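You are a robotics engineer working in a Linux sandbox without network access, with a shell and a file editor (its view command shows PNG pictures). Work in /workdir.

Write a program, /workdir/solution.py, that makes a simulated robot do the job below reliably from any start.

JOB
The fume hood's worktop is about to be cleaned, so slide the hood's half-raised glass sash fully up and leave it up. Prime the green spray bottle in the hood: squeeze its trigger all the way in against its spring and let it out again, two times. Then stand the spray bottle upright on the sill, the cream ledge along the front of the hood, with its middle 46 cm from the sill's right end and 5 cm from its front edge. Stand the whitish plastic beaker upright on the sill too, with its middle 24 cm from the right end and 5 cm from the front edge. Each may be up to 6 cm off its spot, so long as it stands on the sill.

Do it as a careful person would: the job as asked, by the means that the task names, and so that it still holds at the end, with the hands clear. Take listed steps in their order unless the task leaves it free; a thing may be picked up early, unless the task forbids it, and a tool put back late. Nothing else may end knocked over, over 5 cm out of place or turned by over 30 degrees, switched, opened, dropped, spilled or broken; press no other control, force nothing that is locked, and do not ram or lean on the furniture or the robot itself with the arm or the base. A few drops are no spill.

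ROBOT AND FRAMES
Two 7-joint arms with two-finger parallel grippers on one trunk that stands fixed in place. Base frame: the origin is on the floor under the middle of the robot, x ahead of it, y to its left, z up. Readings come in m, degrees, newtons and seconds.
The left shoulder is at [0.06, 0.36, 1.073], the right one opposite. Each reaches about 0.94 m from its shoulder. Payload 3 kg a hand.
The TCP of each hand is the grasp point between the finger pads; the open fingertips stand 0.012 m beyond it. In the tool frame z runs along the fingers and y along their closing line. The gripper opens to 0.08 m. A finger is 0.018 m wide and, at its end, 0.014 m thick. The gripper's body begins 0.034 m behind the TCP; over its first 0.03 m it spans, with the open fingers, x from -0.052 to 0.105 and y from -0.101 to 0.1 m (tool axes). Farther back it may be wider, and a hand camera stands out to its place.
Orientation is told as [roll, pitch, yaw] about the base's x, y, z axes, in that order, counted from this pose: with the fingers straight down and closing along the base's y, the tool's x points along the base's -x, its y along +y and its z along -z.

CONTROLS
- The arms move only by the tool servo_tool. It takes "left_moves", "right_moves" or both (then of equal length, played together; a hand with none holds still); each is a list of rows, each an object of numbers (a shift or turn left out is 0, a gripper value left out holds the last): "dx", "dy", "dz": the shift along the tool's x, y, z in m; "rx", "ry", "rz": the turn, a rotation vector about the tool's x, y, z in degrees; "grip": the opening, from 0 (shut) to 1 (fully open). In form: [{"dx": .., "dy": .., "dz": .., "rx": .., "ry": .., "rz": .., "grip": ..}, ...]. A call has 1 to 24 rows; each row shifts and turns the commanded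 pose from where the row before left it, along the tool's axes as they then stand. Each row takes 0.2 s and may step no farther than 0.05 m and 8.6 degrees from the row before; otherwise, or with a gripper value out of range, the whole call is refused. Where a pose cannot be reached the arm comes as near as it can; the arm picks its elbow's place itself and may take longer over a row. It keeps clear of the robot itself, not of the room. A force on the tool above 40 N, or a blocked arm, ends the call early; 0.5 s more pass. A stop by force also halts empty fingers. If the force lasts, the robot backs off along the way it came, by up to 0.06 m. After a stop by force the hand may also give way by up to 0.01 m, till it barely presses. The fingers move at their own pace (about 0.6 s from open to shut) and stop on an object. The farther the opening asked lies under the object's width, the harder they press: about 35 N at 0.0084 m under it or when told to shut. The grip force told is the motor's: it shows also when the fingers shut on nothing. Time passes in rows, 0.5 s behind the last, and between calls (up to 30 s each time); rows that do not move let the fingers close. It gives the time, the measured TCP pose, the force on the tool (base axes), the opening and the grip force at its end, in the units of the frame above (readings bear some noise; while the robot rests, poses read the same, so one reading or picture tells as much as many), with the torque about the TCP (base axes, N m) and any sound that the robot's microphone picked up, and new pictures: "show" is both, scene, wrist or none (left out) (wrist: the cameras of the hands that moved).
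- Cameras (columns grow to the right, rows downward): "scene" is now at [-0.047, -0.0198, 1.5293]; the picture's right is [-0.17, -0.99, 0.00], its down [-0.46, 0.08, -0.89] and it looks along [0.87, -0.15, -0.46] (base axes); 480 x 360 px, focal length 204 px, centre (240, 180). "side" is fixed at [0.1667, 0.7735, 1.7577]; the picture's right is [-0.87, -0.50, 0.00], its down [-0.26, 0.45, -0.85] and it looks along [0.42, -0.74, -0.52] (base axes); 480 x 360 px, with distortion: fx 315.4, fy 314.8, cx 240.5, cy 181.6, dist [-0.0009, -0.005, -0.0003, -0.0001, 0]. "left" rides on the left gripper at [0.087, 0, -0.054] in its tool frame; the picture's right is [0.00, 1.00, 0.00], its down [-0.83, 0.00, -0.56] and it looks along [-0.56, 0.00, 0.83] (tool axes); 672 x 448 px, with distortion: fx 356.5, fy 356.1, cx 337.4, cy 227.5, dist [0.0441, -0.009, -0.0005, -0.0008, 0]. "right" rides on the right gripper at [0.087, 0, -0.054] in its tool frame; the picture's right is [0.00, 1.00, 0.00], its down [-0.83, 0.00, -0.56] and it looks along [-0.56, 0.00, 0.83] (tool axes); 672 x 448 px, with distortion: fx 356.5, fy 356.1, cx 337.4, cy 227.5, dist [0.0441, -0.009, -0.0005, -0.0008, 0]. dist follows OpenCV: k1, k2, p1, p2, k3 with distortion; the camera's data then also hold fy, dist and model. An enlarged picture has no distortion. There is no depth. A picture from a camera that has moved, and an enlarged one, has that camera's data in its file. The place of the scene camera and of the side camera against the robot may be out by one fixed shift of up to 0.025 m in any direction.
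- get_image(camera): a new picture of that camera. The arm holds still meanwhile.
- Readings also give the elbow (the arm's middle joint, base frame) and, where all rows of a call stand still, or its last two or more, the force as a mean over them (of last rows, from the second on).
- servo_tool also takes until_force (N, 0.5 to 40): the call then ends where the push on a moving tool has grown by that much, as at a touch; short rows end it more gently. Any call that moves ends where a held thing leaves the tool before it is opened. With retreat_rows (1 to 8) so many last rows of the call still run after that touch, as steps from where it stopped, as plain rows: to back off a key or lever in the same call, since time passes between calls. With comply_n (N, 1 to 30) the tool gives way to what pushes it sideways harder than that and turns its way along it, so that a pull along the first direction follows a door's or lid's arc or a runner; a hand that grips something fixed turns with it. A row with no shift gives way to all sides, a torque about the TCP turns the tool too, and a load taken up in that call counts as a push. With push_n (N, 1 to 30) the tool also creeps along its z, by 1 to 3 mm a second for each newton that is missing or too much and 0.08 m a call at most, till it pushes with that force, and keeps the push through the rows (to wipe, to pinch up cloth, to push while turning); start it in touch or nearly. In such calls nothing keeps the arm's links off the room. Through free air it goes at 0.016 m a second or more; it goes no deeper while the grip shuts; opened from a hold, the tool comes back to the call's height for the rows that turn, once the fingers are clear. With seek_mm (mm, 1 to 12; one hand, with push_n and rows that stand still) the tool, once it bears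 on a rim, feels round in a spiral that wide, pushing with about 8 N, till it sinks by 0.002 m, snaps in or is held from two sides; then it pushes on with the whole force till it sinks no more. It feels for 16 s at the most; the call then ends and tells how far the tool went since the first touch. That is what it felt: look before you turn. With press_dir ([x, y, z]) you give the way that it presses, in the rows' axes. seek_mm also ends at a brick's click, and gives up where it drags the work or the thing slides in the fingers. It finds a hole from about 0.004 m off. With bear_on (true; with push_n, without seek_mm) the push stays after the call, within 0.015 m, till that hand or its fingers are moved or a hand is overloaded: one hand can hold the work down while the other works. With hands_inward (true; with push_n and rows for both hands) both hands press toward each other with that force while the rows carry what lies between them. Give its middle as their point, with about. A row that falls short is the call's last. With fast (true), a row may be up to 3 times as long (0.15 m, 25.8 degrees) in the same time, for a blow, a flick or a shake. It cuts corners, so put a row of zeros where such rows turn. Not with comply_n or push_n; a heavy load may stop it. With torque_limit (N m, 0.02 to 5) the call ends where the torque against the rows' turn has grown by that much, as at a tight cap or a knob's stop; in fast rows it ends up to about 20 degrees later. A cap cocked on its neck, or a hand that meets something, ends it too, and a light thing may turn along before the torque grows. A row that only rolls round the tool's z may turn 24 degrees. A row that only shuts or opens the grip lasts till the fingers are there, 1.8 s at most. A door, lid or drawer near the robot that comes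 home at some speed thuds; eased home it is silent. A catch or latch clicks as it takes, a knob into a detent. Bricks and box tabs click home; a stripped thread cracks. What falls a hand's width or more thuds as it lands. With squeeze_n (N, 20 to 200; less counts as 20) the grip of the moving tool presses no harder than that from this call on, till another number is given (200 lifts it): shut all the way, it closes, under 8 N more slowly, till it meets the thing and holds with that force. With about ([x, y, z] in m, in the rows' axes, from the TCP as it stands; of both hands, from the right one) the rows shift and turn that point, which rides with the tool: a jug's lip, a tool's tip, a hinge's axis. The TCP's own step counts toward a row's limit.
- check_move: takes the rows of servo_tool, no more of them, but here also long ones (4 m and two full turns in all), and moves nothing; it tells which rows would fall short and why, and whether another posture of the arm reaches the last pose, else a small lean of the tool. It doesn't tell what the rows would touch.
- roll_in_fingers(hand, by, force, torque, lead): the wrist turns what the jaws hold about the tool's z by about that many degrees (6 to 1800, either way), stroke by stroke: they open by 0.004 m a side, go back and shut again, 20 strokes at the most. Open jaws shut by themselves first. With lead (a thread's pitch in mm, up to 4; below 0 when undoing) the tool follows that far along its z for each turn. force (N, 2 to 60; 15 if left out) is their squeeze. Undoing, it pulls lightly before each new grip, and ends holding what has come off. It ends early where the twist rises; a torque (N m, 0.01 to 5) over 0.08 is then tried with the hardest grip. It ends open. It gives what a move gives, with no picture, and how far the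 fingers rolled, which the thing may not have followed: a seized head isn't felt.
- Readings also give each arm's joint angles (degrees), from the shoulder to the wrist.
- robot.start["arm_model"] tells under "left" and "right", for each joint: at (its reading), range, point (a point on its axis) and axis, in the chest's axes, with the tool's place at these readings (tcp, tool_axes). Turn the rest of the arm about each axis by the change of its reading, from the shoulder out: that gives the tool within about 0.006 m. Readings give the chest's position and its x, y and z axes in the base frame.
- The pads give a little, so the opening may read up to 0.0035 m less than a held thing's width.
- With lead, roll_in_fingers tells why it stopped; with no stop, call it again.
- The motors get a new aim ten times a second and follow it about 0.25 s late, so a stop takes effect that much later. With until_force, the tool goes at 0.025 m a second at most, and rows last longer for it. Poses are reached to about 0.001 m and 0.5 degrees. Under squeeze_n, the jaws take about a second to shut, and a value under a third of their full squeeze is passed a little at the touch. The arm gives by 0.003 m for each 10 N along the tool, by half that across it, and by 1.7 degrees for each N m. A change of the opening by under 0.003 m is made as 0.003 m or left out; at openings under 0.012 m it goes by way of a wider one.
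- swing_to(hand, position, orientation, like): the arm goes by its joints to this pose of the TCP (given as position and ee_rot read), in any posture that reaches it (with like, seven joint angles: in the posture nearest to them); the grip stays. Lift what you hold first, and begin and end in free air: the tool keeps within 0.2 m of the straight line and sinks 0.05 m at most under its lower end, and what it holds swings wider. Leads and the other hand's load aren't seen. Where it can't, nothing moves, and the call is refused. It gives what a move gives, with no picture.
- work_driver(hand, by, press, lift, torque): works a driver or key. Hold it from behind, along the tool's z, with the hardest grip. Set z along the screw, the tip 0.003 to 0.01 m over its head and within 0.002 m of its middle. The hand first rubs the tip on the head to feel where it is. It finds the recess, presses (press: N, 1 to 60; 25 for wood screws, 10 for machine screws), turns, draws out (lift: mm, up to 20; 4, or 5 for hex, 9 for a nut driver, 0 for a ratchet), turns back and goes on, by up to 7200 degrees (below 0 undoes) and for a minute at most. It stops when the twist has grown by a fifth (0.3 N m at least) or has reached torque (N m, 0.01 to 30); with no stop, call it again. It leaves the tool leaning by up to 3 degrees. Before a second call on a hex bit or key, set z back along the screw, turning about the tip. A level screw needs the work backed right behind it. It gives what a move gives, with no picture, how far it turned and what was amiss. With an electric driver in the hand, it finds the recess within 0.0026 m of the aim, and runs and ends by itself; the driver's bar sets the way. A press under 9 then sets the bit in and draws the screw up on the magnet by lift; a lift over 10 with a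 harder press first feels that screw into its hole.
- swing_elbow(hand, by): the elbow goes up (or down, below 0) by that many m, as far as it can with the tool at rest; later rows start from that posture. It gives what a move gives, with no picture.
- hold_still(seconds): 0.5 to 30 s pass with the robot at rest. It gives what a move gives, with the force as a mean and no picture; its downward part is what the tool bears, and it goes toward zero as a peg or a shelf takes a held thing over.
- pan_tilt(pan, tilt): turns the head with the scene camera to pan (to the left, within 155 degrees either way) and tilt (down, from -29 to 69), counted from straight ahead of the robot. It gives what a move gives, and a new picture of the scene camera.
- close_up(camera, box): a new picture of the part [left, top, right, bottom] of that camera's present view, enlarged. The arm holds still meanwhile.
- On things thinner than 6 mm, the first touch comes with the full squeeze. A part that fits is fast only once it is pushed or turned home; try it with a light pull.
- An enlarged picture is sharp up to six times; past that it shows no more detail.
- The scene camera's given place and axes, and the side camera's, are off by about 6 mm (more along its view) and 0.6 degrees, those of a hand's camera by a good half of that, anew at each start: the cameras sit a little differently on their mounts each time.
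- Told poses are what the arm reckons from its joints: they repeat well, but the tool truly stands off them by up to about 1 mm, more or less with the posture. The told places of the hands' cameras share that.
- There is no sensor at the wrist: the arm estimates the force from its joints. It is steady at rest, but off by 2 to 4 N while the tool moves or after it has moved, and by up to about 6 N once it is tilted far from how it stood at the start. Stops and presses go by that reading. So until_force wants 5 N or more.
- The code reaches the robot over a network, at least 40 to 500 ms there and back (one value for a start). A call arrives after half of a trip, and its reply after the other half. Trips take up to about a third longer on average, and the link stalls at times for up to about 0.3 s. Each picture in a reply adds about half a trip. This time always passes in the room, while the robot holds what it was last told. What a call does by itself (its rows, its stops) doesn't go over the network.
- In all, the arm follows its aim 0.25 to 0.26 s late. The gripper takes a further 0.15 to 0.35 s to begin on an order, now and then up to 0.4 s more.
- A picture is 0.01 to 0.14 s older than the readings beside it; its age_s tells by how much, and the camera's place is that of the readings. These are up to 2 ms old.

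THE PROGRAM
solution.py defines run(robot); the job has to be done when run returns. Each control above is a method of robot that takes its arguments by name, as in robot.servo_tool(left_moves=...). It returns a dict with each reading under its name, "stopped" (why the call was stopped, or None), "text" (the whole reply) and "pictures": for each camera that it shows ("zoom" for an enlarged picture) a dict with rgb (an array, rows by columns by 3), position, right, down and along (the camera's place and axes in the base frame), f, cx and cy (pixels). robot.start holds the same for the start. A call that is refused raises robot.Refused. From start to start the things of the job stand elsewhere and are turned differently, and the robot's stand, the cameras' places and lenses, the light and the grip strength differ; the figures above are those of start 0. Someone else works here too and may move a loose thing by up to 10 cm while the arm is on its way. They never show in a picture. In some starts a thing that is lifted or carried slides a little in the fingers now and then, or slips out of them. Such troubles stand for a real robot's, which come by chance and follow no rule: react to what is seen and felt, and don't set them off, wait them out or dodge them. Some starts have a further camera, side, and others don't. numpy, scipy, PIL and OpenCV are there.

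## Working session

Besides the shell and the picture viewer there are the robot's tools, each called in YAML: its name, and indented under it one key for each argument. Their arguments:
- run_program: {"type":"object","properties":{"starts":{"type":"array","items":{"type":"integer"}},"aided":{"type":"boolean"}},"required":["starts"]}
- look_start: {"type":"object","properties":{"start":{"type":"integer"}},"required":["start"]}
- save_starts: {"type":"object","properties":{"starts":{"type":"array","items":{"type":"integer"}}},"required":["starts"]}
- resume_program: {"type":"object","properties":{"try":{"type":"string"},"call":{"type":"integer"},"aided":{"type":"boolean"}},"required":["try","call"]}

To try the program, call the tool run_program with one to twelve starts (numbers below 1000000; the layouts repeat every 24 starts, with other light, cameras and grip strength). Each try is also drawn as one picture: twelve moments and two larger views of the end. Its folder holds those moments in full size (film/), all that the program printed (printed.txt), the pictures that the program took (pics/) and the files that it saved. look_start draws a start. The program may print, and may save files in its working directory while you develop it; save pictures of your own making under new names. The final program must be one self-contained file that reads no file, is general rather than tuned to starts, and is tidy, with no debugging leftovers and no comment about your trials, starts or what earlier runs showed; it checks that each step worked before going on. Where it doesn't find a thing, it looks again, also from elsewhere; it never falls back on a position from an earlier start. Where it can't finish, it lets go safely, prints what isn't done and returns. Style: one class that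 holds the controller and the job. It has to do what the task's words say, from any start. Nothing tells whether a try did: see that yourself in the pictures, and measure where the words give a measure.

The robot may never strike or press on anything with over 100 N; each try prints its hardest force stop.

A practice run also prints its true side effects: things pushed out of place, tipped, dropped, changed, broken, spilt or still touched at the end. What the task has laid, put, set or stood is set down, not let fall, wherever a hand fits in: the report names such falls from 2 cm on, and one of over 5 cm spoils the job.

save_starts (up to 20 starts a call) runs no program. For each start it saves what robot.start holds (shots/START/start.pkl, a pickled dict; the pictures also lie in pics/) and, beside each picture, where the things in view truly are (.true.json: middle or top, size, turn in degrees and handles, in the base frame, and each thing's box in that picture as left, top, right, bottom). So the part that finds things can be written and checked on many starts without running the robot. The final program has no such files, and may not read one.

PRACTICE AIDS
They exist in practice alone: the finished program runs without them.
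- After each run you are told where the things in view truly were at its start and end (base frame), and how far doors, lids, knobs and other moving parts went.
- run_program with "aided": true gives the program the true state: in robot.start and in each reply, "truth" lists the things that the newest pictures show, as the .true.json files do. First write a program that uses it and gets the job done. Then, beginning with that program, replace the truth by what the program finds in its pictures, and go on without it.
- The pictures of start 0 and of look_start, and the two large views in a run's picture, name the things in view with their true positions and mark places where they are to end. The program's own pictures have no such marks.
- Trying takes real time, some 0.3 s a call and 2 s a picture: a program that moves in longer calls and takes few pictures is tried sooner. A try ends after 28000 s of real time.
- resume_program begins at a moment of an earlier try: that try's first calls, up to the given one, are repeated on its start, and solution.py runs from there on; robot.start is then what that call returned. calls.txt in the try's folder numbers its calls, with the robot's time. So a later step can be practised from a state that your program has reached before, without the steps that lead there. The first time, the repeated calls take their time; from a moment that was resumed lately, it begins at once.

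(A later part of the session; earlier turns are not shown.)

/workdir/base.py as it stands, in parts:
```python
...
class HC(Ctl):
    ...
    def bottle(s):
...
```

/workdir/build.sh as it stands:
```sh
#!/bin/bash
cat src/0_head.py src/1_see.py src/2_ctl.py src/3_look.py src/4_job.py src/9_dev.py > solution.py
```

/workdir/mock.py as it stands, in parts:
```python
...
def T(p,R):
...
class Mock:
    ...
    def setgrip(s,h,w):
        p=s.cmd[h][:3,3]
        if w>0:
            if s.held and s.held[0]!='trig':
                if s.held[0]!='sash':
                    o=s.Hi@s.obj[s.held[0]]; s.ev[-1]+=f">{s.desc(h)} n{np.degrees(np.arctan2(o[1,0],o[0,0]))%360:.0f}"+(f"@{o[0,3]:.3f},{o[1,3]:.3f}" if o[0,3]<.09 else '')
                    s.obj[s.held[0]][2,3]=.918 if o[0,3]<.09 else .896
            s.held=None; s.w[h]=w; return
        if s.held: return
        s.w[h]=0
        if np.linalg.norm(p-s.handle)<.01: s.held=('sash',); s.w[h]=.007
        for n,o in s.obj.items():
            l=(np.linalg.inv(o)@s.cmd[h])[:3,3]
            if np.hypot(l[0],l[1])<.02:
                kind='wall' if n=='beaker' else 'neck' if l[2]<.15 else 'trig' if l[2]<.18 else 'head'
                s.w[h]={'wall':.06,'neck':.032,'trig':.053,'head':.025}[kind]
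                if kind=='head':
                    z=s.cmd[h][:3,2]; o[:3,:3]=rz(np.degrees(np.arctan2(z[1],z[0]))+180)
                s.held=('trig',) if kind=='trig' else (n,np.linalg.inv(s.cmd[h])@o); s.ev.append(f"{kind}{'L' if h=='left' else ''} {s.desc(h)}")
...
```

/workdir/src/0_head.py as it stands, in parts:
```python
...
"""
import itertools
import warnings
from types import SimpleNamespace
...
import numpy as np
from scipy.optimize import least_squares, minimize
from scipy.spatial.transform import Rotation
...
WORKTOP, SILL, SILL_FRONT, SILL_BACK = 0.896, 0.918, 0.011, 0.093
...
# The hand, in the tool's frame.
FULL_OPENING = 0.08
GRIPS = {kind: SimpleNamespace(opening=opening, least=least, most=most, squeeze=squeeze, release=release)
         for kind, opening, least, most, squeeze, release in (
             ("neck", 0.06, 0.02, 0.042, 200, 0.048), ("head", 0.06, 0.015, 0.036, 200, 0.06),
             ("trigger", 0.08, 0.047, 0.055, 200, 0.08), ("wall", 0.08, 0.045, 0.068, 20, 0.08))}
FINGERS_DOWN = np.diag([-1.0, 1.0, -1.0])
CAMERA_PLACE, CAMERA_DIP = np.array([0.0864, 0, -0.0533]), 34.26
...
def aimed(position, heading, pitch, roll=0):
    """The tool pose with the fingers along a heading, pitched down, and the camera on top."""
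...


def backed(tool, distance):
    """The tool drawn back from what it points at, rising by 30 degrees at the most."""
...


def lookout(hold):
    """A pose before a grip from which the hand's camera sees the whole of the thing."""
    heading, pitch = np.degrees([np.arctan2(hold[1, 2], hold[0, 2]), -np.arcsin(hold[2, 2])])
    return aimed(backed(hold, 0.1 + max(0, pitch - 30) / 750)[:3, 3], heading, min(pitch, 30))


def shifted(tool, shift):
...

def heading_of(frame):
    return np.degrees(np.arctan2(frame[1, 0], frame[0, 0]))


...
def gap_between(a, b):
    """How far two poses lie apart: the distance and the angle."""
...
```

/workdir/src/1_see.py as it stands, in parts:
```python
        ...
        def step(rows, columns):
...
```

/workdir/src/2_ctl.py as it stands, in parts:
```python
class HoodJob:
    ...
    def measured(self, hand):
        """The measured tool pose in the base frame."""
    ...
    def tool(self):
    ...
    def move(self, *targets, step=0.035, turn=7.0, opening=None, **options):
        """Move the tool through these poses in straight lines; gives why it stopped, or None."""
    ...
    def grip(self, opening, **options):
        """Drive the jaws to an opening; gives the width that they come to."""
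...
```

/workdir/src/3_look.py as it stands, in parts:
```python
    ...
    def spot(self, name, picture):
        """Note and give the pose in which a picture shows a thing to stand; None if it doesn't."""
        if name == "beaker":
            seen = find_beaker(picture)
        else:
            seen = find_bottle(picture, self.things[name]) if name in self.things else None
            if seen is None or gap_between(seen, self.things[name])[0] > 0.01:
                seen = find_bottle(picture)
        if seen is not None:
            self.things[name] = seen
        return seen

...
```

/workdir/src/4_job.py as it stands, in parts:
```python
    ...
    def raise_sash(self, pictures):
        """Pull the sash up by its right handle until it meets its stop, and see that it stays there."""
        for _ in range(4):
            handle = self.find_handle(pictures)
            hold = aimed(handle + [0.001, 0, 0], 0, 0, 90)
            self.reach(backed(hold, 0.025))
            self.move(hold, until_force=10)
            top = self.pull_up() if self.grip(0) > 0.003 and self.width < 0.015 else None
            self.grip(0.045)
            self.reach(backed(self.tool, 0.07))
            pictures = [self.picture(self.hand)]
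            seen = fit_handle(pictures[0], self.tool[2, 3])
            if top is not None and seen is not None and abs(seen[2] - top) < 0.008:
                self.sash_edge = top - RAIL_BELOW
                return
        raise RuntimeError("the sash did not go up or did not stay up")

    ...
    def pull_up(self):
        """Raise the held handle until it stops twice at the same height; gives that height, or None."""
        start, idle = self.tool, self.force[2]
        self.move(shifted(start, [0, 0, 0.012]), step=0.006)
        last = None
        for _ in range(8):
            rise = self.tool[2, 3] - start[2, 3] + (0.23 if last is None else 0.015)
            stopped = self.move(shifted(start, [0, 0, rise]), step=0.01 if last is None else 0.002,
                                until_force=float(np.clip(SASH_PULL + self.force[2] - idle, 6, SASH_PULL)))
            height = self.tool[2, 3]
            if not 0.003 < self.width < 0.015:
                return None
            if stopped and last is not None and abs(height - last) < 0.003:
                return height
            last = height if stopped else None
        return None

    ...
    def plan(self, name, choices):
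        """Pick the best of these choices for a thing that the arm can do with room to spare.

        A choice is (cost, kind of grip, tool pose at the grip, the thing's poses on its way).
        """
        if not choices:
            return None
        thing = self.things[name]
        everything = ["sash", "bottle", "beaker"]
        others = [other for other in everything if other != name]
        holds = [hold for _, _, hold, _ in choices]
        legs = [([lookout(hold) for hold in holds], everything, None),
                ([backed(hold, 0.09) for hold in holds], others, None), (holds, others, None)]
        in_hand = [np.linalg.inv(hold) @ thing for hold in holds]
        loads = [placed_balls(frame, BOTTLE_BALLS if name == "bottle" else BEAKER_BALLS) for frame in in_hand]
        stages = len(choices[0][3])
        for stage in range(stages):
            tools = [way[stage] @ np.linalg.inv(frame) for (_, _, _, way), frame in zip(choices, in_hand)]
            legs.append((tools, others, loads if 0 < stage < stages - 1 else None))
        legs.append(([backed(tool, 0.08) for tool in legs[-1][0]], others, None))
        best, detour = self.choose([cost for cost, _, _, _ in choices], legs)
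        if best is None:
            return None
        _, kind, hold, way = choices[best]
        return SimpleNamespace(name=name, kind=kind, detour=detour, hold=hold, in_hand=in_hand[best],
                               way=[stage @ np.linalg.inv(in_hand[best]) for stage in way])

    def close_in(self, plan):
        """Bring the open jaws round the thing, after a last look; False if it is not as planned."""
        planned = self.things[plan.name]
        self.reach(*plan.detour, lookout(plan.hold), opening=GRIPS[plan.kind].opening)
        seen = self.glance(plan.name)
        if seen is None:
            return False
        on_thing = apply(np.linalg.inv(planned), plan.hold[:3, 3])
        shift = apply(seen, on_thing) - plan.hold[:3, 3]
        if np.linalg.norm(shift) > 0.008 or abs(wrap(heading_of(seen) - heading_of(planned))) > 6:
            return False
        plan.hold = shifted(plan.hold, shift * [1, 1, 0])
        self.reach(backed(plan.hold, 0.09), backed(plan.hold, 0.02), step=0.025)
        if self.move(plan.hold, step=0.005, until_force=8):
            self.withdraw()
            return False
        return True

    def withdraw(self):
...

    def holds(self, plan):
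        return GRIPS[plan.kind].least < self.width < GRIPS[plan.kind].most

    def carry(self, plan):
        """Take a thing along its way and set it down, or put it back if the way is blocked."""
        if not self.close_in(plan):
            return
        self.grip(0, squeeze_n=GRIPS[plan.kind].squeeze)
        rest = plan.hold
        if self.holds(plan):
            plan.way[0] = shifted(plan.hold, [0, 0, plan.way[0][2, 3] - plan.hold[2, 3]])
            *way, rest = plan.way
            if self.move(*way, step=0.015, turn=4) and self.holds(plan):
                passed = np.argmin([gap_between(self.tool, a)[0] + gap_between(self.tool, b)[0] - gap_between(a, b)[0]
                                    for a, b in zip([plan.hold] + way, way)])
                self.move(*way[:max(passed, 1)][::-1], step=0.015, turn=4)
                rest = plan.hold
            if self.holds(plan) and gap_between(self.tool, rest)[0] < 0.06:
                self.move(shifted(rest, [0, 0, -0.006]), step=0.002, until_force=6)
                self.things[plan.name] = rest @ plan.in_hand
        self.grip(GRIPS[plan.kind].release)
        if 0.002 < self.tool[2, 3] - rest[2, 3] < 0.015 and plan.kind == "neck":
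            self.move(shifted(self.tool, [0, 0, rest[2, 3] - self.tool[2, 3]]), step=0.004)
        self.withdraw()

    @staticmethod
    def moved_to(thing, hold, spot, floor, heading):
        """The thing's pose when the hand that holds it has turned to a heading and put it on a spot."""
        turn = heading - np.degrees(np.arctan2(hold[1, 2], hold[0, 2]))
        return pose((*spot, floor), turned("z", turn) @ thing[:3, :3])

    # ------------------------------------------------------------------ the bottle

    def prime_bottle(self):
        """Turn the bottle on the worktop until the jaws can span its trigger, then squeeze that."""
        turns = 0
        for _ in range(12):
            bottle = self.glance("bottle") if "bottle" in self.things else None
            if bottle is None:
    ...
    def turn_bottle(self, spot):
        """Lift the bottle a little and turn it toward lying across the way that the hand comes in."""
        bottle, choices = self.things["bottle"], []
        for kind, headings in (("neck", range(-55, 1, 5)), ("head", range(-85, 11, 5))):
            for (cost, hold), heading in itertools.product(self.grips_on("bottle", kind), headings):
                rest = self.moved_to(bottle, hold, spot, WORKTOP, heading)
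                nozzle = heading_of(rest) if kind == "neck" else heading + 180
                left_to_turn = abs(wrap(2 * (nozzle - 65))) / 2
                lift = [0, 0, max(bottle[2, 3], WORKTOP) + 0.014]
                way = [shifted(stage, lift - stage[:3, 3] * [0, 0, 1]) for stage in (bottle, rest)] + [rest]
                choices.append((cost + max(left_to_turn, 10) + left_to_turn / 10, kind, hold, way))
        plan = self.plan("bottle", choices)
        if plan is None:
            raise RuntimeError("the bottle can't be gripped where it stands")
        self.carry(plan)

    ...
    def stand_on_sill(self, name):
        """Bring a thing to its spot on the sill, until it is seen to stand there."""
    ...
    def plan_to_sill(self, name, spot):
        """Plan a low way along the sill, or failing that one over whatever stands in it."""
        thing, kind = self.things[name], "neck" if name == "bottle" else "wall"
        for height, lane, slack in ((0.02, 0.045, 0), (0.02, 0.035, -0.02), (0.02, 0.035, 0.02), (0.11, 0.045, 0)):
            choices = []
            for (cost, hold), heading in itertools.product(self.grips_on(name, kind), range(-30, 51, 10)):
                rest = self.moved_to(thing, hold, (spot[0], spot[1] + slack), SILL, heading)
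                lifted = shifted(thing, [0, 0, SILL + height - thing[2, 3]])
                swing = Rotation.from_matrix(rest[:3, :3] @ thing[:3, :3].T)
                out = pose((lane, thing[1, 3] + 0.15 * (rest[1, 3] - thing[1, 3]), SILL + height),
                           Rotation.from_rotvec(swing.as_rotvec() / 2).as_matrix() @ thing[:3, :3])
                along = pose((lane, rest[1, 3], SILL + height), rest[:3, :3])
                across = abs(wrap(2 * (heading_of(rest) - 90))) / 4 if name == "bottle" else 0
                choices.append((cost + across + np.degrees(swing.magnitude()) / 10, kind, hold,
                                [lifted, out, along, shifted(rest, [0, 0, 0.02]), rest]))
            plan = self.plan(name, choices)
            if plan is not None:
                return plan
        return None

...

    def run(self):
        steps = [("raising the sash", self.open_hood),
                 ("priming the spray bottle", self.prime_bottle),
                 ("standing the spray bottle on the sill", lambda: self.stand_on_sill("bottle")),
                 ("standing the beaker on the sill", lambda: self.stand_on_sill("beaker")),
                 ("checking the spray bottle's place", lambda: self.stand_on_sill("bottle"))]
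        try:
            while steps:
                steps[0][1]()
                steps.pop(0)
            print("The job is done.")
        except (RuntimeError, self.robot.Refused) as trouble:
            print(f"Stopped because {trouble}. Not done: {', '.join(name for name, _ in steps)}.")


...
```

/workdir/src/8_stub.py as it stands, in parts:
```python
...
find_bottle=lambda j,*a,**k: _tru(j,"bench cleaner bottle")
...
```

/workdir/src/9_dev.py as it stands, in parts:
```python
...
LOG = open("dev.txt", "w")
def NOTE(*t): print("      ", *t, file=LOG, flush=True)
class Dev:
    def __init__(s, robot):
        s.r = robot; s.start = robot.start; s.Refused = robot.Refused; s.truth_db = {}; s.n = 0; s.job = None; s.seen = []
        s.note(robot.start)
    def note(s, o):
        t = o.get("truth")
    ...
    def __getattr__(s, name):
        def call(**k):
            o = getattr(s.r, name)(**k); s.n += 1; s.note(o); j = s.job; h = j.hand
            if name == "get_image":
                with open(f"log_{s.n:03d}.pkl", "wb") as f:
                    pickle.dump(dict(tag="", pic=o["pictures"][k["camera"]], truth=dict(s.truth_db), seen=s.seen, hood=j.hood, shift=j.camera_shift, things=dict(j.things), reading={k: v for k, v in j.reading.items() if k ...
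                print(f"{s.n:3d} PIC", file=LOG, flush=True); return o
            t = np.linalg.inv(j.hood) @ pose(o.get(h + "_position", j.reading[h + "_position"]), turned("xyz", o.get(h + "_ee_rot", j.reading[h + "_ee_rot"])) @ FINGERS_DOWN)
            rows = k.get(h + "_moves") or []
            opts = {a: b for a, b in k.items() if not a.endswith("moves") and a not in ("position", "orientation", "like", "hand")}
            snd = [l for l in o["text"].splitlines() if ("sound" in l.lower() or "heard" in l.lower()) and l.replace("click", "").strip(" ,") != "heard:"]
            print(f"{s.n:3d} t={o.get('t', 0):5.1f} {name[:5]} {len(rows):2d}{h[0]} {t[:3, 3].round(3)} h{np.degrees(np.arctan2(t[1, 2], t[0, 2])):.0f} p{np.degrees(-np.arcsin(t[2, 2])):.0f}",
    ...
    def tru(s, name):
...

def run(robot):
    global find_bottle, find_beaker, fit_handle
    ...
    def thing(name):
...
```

View /workdir/tmp/h1.png

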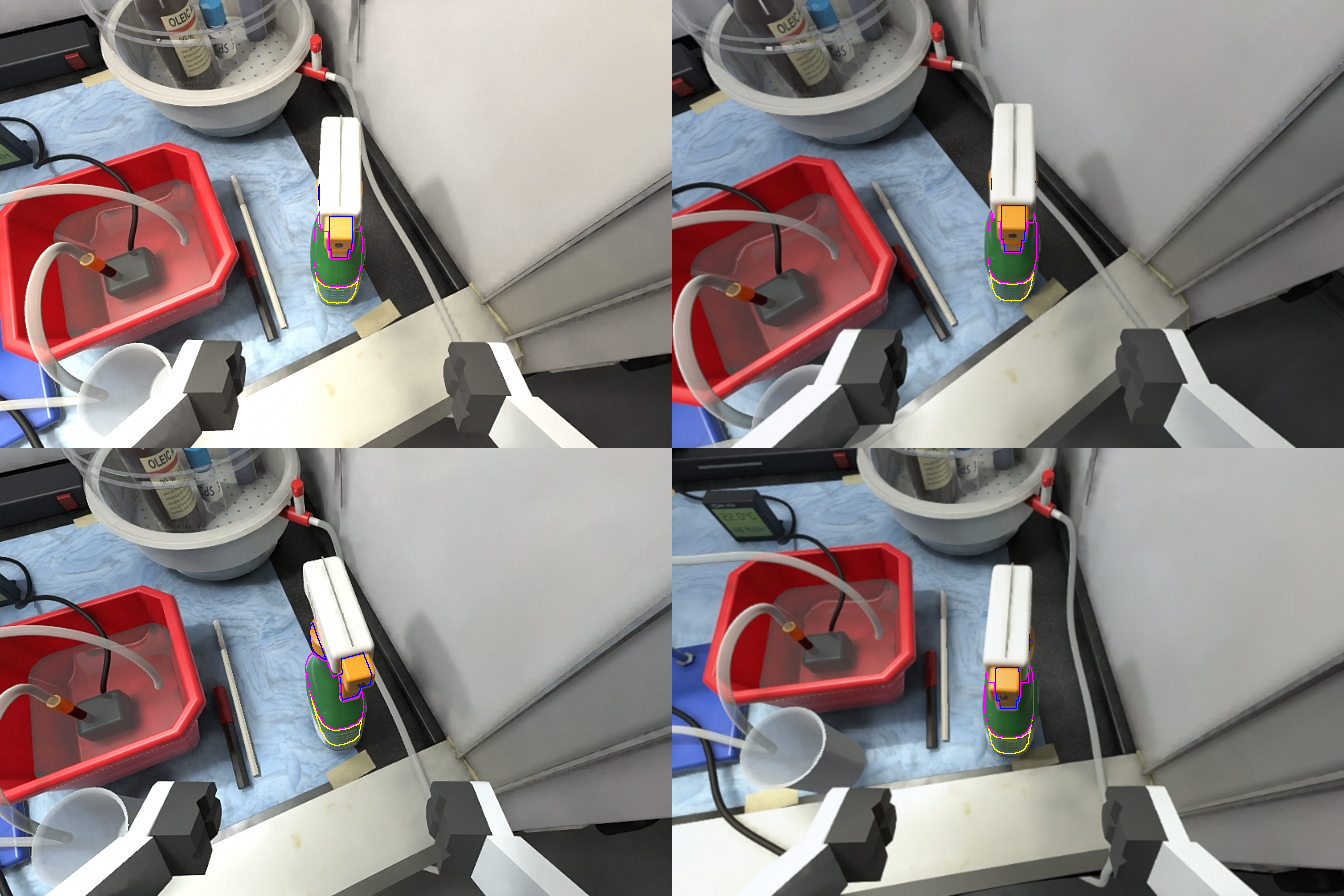

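```bash
cd /workdir && cp -r src src_011 && python3 - <<'E'
import re
def sub(f,a,b):
    s=open(f).read(); assert s.count(a)==1,(f,a,s.count(a)); open(f,'w').write(s.replace(a,b))
sub('src/0_head.py','from scipy.optimize import least_squares, minimize','from scipy.optimize import minimize')
sub('src/0_head.py','''GRIPS = {kind: SimpleNamespace(opening=opening, least=least, most=most, squeeze=squeeze, release=release)
         for kind, opening, least, most, squeeze, release in (
             ("neck", 0.06, 0.02, 0.042, 200, 0.048), ("head", 0.06, 0.015, 0.036, 200, 0.06),
             ("trigger", 0.08, 0.047, 0.055, 200, 0.08), ("wall", 0.08, 0.045, 0.068, 20, 0.08))}
''','''GRIPS = {                                       # the opening to come in with, the widths when held, the squeeze
    "neck": SimpleNamespace(opening=0.06, widths=(0.022, 0.0315), squeeze=200),
    "head": SimpleNamespace(opening=0.06, widths=(0.015, 0.036), squeeze=200),
    "wall": SimpleNamespace(opening=0.08, widths=(0.045, 0.068), squeeze=20),
    "trigger": SimpleNamespace(opening=0.08)}
NECK_RISE, NECK_OPENING = 0.007, 0.04           # the jaws pass under the trigger, then rise off the sloping shoulder
''')
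sub('src/0_head.py','''def lookout(hold):
    """A pose before a grip from which the hand's camera sees the whole of the thing."""
    heading, pitch = np.degrees([np.arctan2(hold[1, 2], hold[0, 2]), -np.arcsin(hold[2, 2])])
''','''def lookout(kind, hold):
    """A pose before a grip from which the hand's camera sees the whole of the thing."""
    heading, pitch = np.degrees([np.arctan2(hold[1, 2], hold[0, 2]), -np.arcsin(hold[2, 2])])
    if kind == "head":
        return backed(aimed(hold[:3, 3] - (0, 0, 0.05), heading, 15), 0.13)
''')
sub('src/0_head.py','''def heading_of(frame):''','''def raised(tool, height):
    return shifted(tool, (0, 0, height))


def heading_of(frame):''')
sub('src/3_look.py','seen = find_bottle(picture, self.things[name]) if','seen = find_bottle(picture, self.things[name], least=0.55) if')
f='src/4_job.py'
sub(f,'self.grip(0) > 0.003 and self.width < 0.015','0.003 < self.grip(0, squeeze_n=30) < 0.015')
sub(f,'self.move(shifted(start, [0, 0, 0.012]), step=0.006)','self.move(raised(start, 0.012), step=0.006)')
sub(f,'self.move(shifted(start, [0, 0, rise]), step','self.move(raised(start, rise), step')
sub(f,'legs = [([lookout(hold) for hold in holds], everything, None),','legs = [([lookout(kind, hold) for _, kind, hold, _ in choices], everything, None),')
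sub(f,'lookout(plan.hold), opening','lookout(plan.kind, plan.hold), opening')
s=open(f).read()
a=s.index('    def holds(self, plan):'); b=s.index('    @staticmethod\n    def moved_to')
s=s[:a]+'''    def holds(self, plan):
        least, most = GRIPS[plan.kind].widths
        return least < self.width < most

    def carry(self, plan):
        """Take a thing along its way and set it down; put it back if it slides or the way is blocked."""
        if not self.close_in(plan):
            return
        rise = NECK_RISE if plan.kind == "neck" else 0
        plan.way[0] = raised(plan.hold, plan.way[0][2, 3] - plan.hold[2, 3])
        hold, *way, rest = [raised(stage, rise) for stage in [plan.hold] + plan.way]
        if plan.kind == "neck":
            self.grip(NECK_OPENING, squeeze_n=200)
            self.move(hold, step=0.003)
        self.grip(0, squeeze_n=GRIPS[plan.kind].squeeze)
        if not self.holds(plan) or self.move(way[0], step=0.008) or not self.holds(plan):
            rest = hold
        elif self.move(*way[1:], step=0.015, turn=4) and self.width > GRIPS[plan.kind].widths[0] / 2:
            passed = np.argmin([gap_between(self.tool, a)[0] + gap_between(self.tool, b)[0] - gap_between(a, b)[0]
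                                for a, b in zip(way, way[1:])])
            self.move(*way[passed::-1], step=0.015, turn=4)
            rest = hold
        if np.linalg.norm(self.tool[:2, 3] - rest[:2, 3]) < 0.01:
            self.set_down(plan.kind, rest)
            self.things[plan.name] = raised(rest, -rise) @ plan.in_hand
        self.grip(GRIPS[plan.kind].opening)
        self.withdraw()

    def set_down(self, kind, rest):
        """Lower what the jaws hold till it stands, and bring them to the height at which they can leave it."""
        for _ in range(2):
            if self.width > 0.01 and self.tool[2, 3] > rest[2, 3] + 0.004:
                self.move(raised(rest, -0.005), step=0.002, until_force=6)
        if kind == "neck":
            self.grip(NECK_OPENING)
            self.move(raised(rest, -NECK_RISE), step=0.003, until_force=8)

'''+s[b:]
s=s.replace('shifted(thing, [0, 0, SILL + height - thing[2, 3]])','raised(thing, SILL + height - thing[2, 3])').replace('shifted(rest, [0, 0, 0.02])','raised(rest, 0.022)')
s=s.replace('((0.02, 0.045, 0), (0.02, 0.035, -0.02), (0.02, 0.035, 0.02), (0.11, 0.045, 0))','((0.022, 0.045, 0), (0.022, 0.035, -0.02), (0.022, 0.035, 0.02), (0.11, 0.045, 0))')
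s=s.replace('''                lift = [0, 0, max(bottle[2, 3], WORKTOP) + 0.014]
                way = [shifted(stage, lift - stage[:3, 3] * [0, 0, 1]) for stage in (bottle, rest)] + [rest]
''','''                way = [raised(stage, bottle[2, 3] + 0.016 - stage[2, 3]) for stage in (bottle, rest)] + [rest]
''')
a=s.index('    def run(self):'); b=s.index('def run(robot)')
s=s[:a]+'''    def let_go(self):
        """Set down whatever the hand holds, open it and draw it back."""
        self.commanded[self.hand] = self.measured(self.hand)
        if self.reading[self.hand + "_gripper_force"] > 5 and self.width > 0.015:
            self.move(raised(self.tool, -0.06), step=0.003, until_force=6)
        self.grip(min(self.width + 0.016, FULL_OPENING))
        self.move(backed(self.tool, 0.05), step=0.005, until_force=10)

    def attempt(self, name, step):
        """Do one step of the job, afresh if something goes wrong; gives whether it is done."""
        for _ in range(3):
            try:
                step()
                return True
            except (RuntimeError, self.robot.Refused) as trouble:
                print(f"While {name}: {trouble}.")
                with contextlib.suppress(self.robot.Refused):
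                    self.let_go()
        return False

    def run(self):
        steps = [("raising the sash", self.open_hood),
                 ("priming the spray bottle", self.prime_bottle),
                 ("standing the spray bottle on the sill", lambda: self.stand_on_sill("bottle")),
                 ("standing the beaker on the sill", lambda: self.stand_on_sill("beaker")),
                 ("checking the spray bottle's place", lambda: self.stand_on_sill("bottle"))]
        while steps and self.attempt(*steps[0]):
            steps.pop(0)
        print(f"Not done: {', '.join(name for name, _ in steps)}." if steps else "The job is done.")


'''+s[b:]
open(f,'w').write(s)
sub('src/0_head.py','import itertools\n','import contextlib\nimport itertools\n')
sub('src/9_dev.py','''            o = getattr(s.r, name)(**k); s.n += 1; s.note(o); j = s.job; h = j.hand
''','''            j = s.job; h = j.hand
            peek = name == "servo_tool" and s.truth_db and j.things and (j.reading[h + "_gripper_force"] > 5 or "squeeze_n" in k or abs(j.width - 0.04) < 0.002)
            o = getattr(s.r, name)(**k, **({"show": "wrist"} if peek else {})); s.n += 1; s.note(o)
''')
sub('src/9_dev.py','''file=LOG, flush=True)
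            return o
        return call''','''file=LOG, flush=True)
            if peek:
                nm = min(j.things, key=lambda n: np.linalg.norm(s.tru(n)[0][:2, 3] - t[:2, 3])); T, tilt = s.tru(nm)
                NOTE("   ~", nm, T[:3, 3].round(3), f"n={heading_of(T):.0f} tilt={tilt} below={t[2, 3] - T[2, 3]:.3f}", "" if nm == "beaker" else f"trig={s.truth_db.get('bench cleaner bottle trigger', {}).get('now')}")
            return o
        return call''')
E
cat src/8_stub.py; sed -i "s/'neck':.032/'neck':.028/" mock.py; OMP_NUM_THREADS=1 python3 mock.py 1 3 8 12 14 19 22 0
```

```text
NOTE=lambda t: None
def _tru(self, name):
    t = self.robot.truth_db[name]
    if name == "hood sill":
        yaw = t["yaw"] + 90; o = np.array(t["top"]) - turned("z", yaw) @ [0.059, 0.41, 0]
        return pose((o[0], o[1], 0), turned("z", yaw))
    if name == "hood sash": return apply(np.linalg.inv(self.hood), t["handles"][0])
    if name == "bench cleaner bottle":
        c = np.array(t["centre"]) + turned("z", t["yaw"]) @ [0.0085, 0, 0]
        return np.linalg.inv(self.hood) @ pose((c[0], c[1], t["foot_top_z"][0]), turned("z", t["yaw"] + 180))
    c = t["centre"]
    return np.linalg.inv(self.hood) @ pose((c[0], c[1], t["foot_top_z"][0]), self.hood[:3,:3])
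def _fh(self): self.hood=_tru(self,"hood sill"); return [self]
HoodJob.find_hood=_fh
HoodJob.picture=lambda self,*a: self
HoodJob.refine_hood=lambda self,*a: True
search_rail=lambda p: _tru(p[0],"hood sash")[2]
fit_handle=lambda j,h: _tru(j,"hood sash")
find_bottle=lambda j,*a,**k: _tru(j,"bench cleaner bottle")
find_beaker=lambda j: _tru(j,"plastic beaker")
1 The job is done.
    sim 143s cpu 11.1s swingr | head h-26p60>h-60p60 n120 | neck h-5p-0>h-50p-0 n75 | trig h-15p3 | trig h-15p3 | neck h-15p-0>h-0p-0 n90@0.050,0.460 | wall h10p30>h10p30 n360@0.050,0.240
3 The job is done.
    sim 143s cpu 11.9s swingr | head h-18p60>h-60p60 n120 | neck h0p-0>h-50p-0 n70 | trig h-20p3 | trig h-20p3 | neck h-20p-0>h-0p-0 n90@0.050,0.460 | wall h10p30>h10p30 n0@0.050,0.240
8 The job is done.
    sim 142s cpu 11.0s swingr | head h-18p60>h-50p60 n130 | neck h0p-0>h-55p-0 n75 | trig h-15p3 | trig h-15p3 | neck h-25p-0>h-10p-0 n90@0.050,0.460 | wall h10p30>h10p30 n0@0.050,0.240
12 The job is done.
    sim 142s cpu 10.5s swingr | head h-37p60>h-65p60 n115 | neck h-5p-0>h-45p-0 n75 | trig h-15p3 | trig h-15p3 | neck h-25p-0>h-10p-0 n90@0.050,0.460 | wall h20p30>h20p30 n360@0.050,0.240
14 The job is done.
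    sim 142s cpu 10.7s swingr | head h-24p60>h-60p60 n120 | neck h-5p-0>h-50p-0 n75 | trig h-15p3 | trig h-15p3 | neck h-25p-0>h-10p-0 n90@0.050,0.460 | wall h20p30>h20p30 n0@0.050,0.240
19 The job is done.
    sim 143s cpu 11.6s swingr | head h-12p60>h-65p60 n115 | neck h-5p-0>h-45p-0 n75 | trig h-15p3 | trig h-15p3 | neck h-25p-0>h-10p-0 n90@0.050,0.460 | wall h20p30>h20p30 n360@0.050,0.240
22 The job is done.
    sim 124s cpu 8.3s swingr | neck h-50p0>h-10p0 n33 | trig h-57p3 | trig h-57p3 | neck h-35p-0>h20p-0 n88@0.050,0.460 | wall h10p30>h10p30 n45@0.050,0.240
0 The job is done.
    sim 124s cpu 8.6s swingr | neck h-40p0>h-0p0 n229 | trig h-41p3 | trig h-41p3 | neck h-20p-0>h20p-0 n269@0.050,0.460 | wall h20p30>h20p30 n0@0.050,0.240
```

```bash
cd /workdir && python3 - <<'E'
def sub(f,a,b):
    s=open(f).read(); assert s.count(a)==1,(f,a,s.count(a)); open(f,'w').write(s.replace(a,b))
f='src/4_job.py'
sub(f,"turn=4) and self.width > GRIPS[plan.kind].widths[0] / 2:","turn=4) and self.width > EMPTY_JAWS:")
sub(f,"        if np.linalg.norm(self.tool[:2, 3] - rest[:2, 3]) < 0.01:","        if self.width > EMPTY_JAWS and np.linalg.norm(self.tool[:2, 3] - rest[:2, 3]) < 0.01:")
sub(f,"if self.width > 0.01 and self.tool[2, 3] > rest[2, 3] + 0.004:","if self.tool[2, 3] > rest[2, 3] + 0.004:")
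sub(f,"> 5 and self.width > 0.015:","> 5 and self.width > EMPTY_JAWS:")
sub('src/0_head.py',"FULL_OPENING = 0.08\n","FULL_OPENING, EMPTY_JAWS = 0.08, 0.012\n")
E
./build.sh && python3 -c "import ast;ast.parse(open('solution.py').read())"
```

```text
(no output)
```

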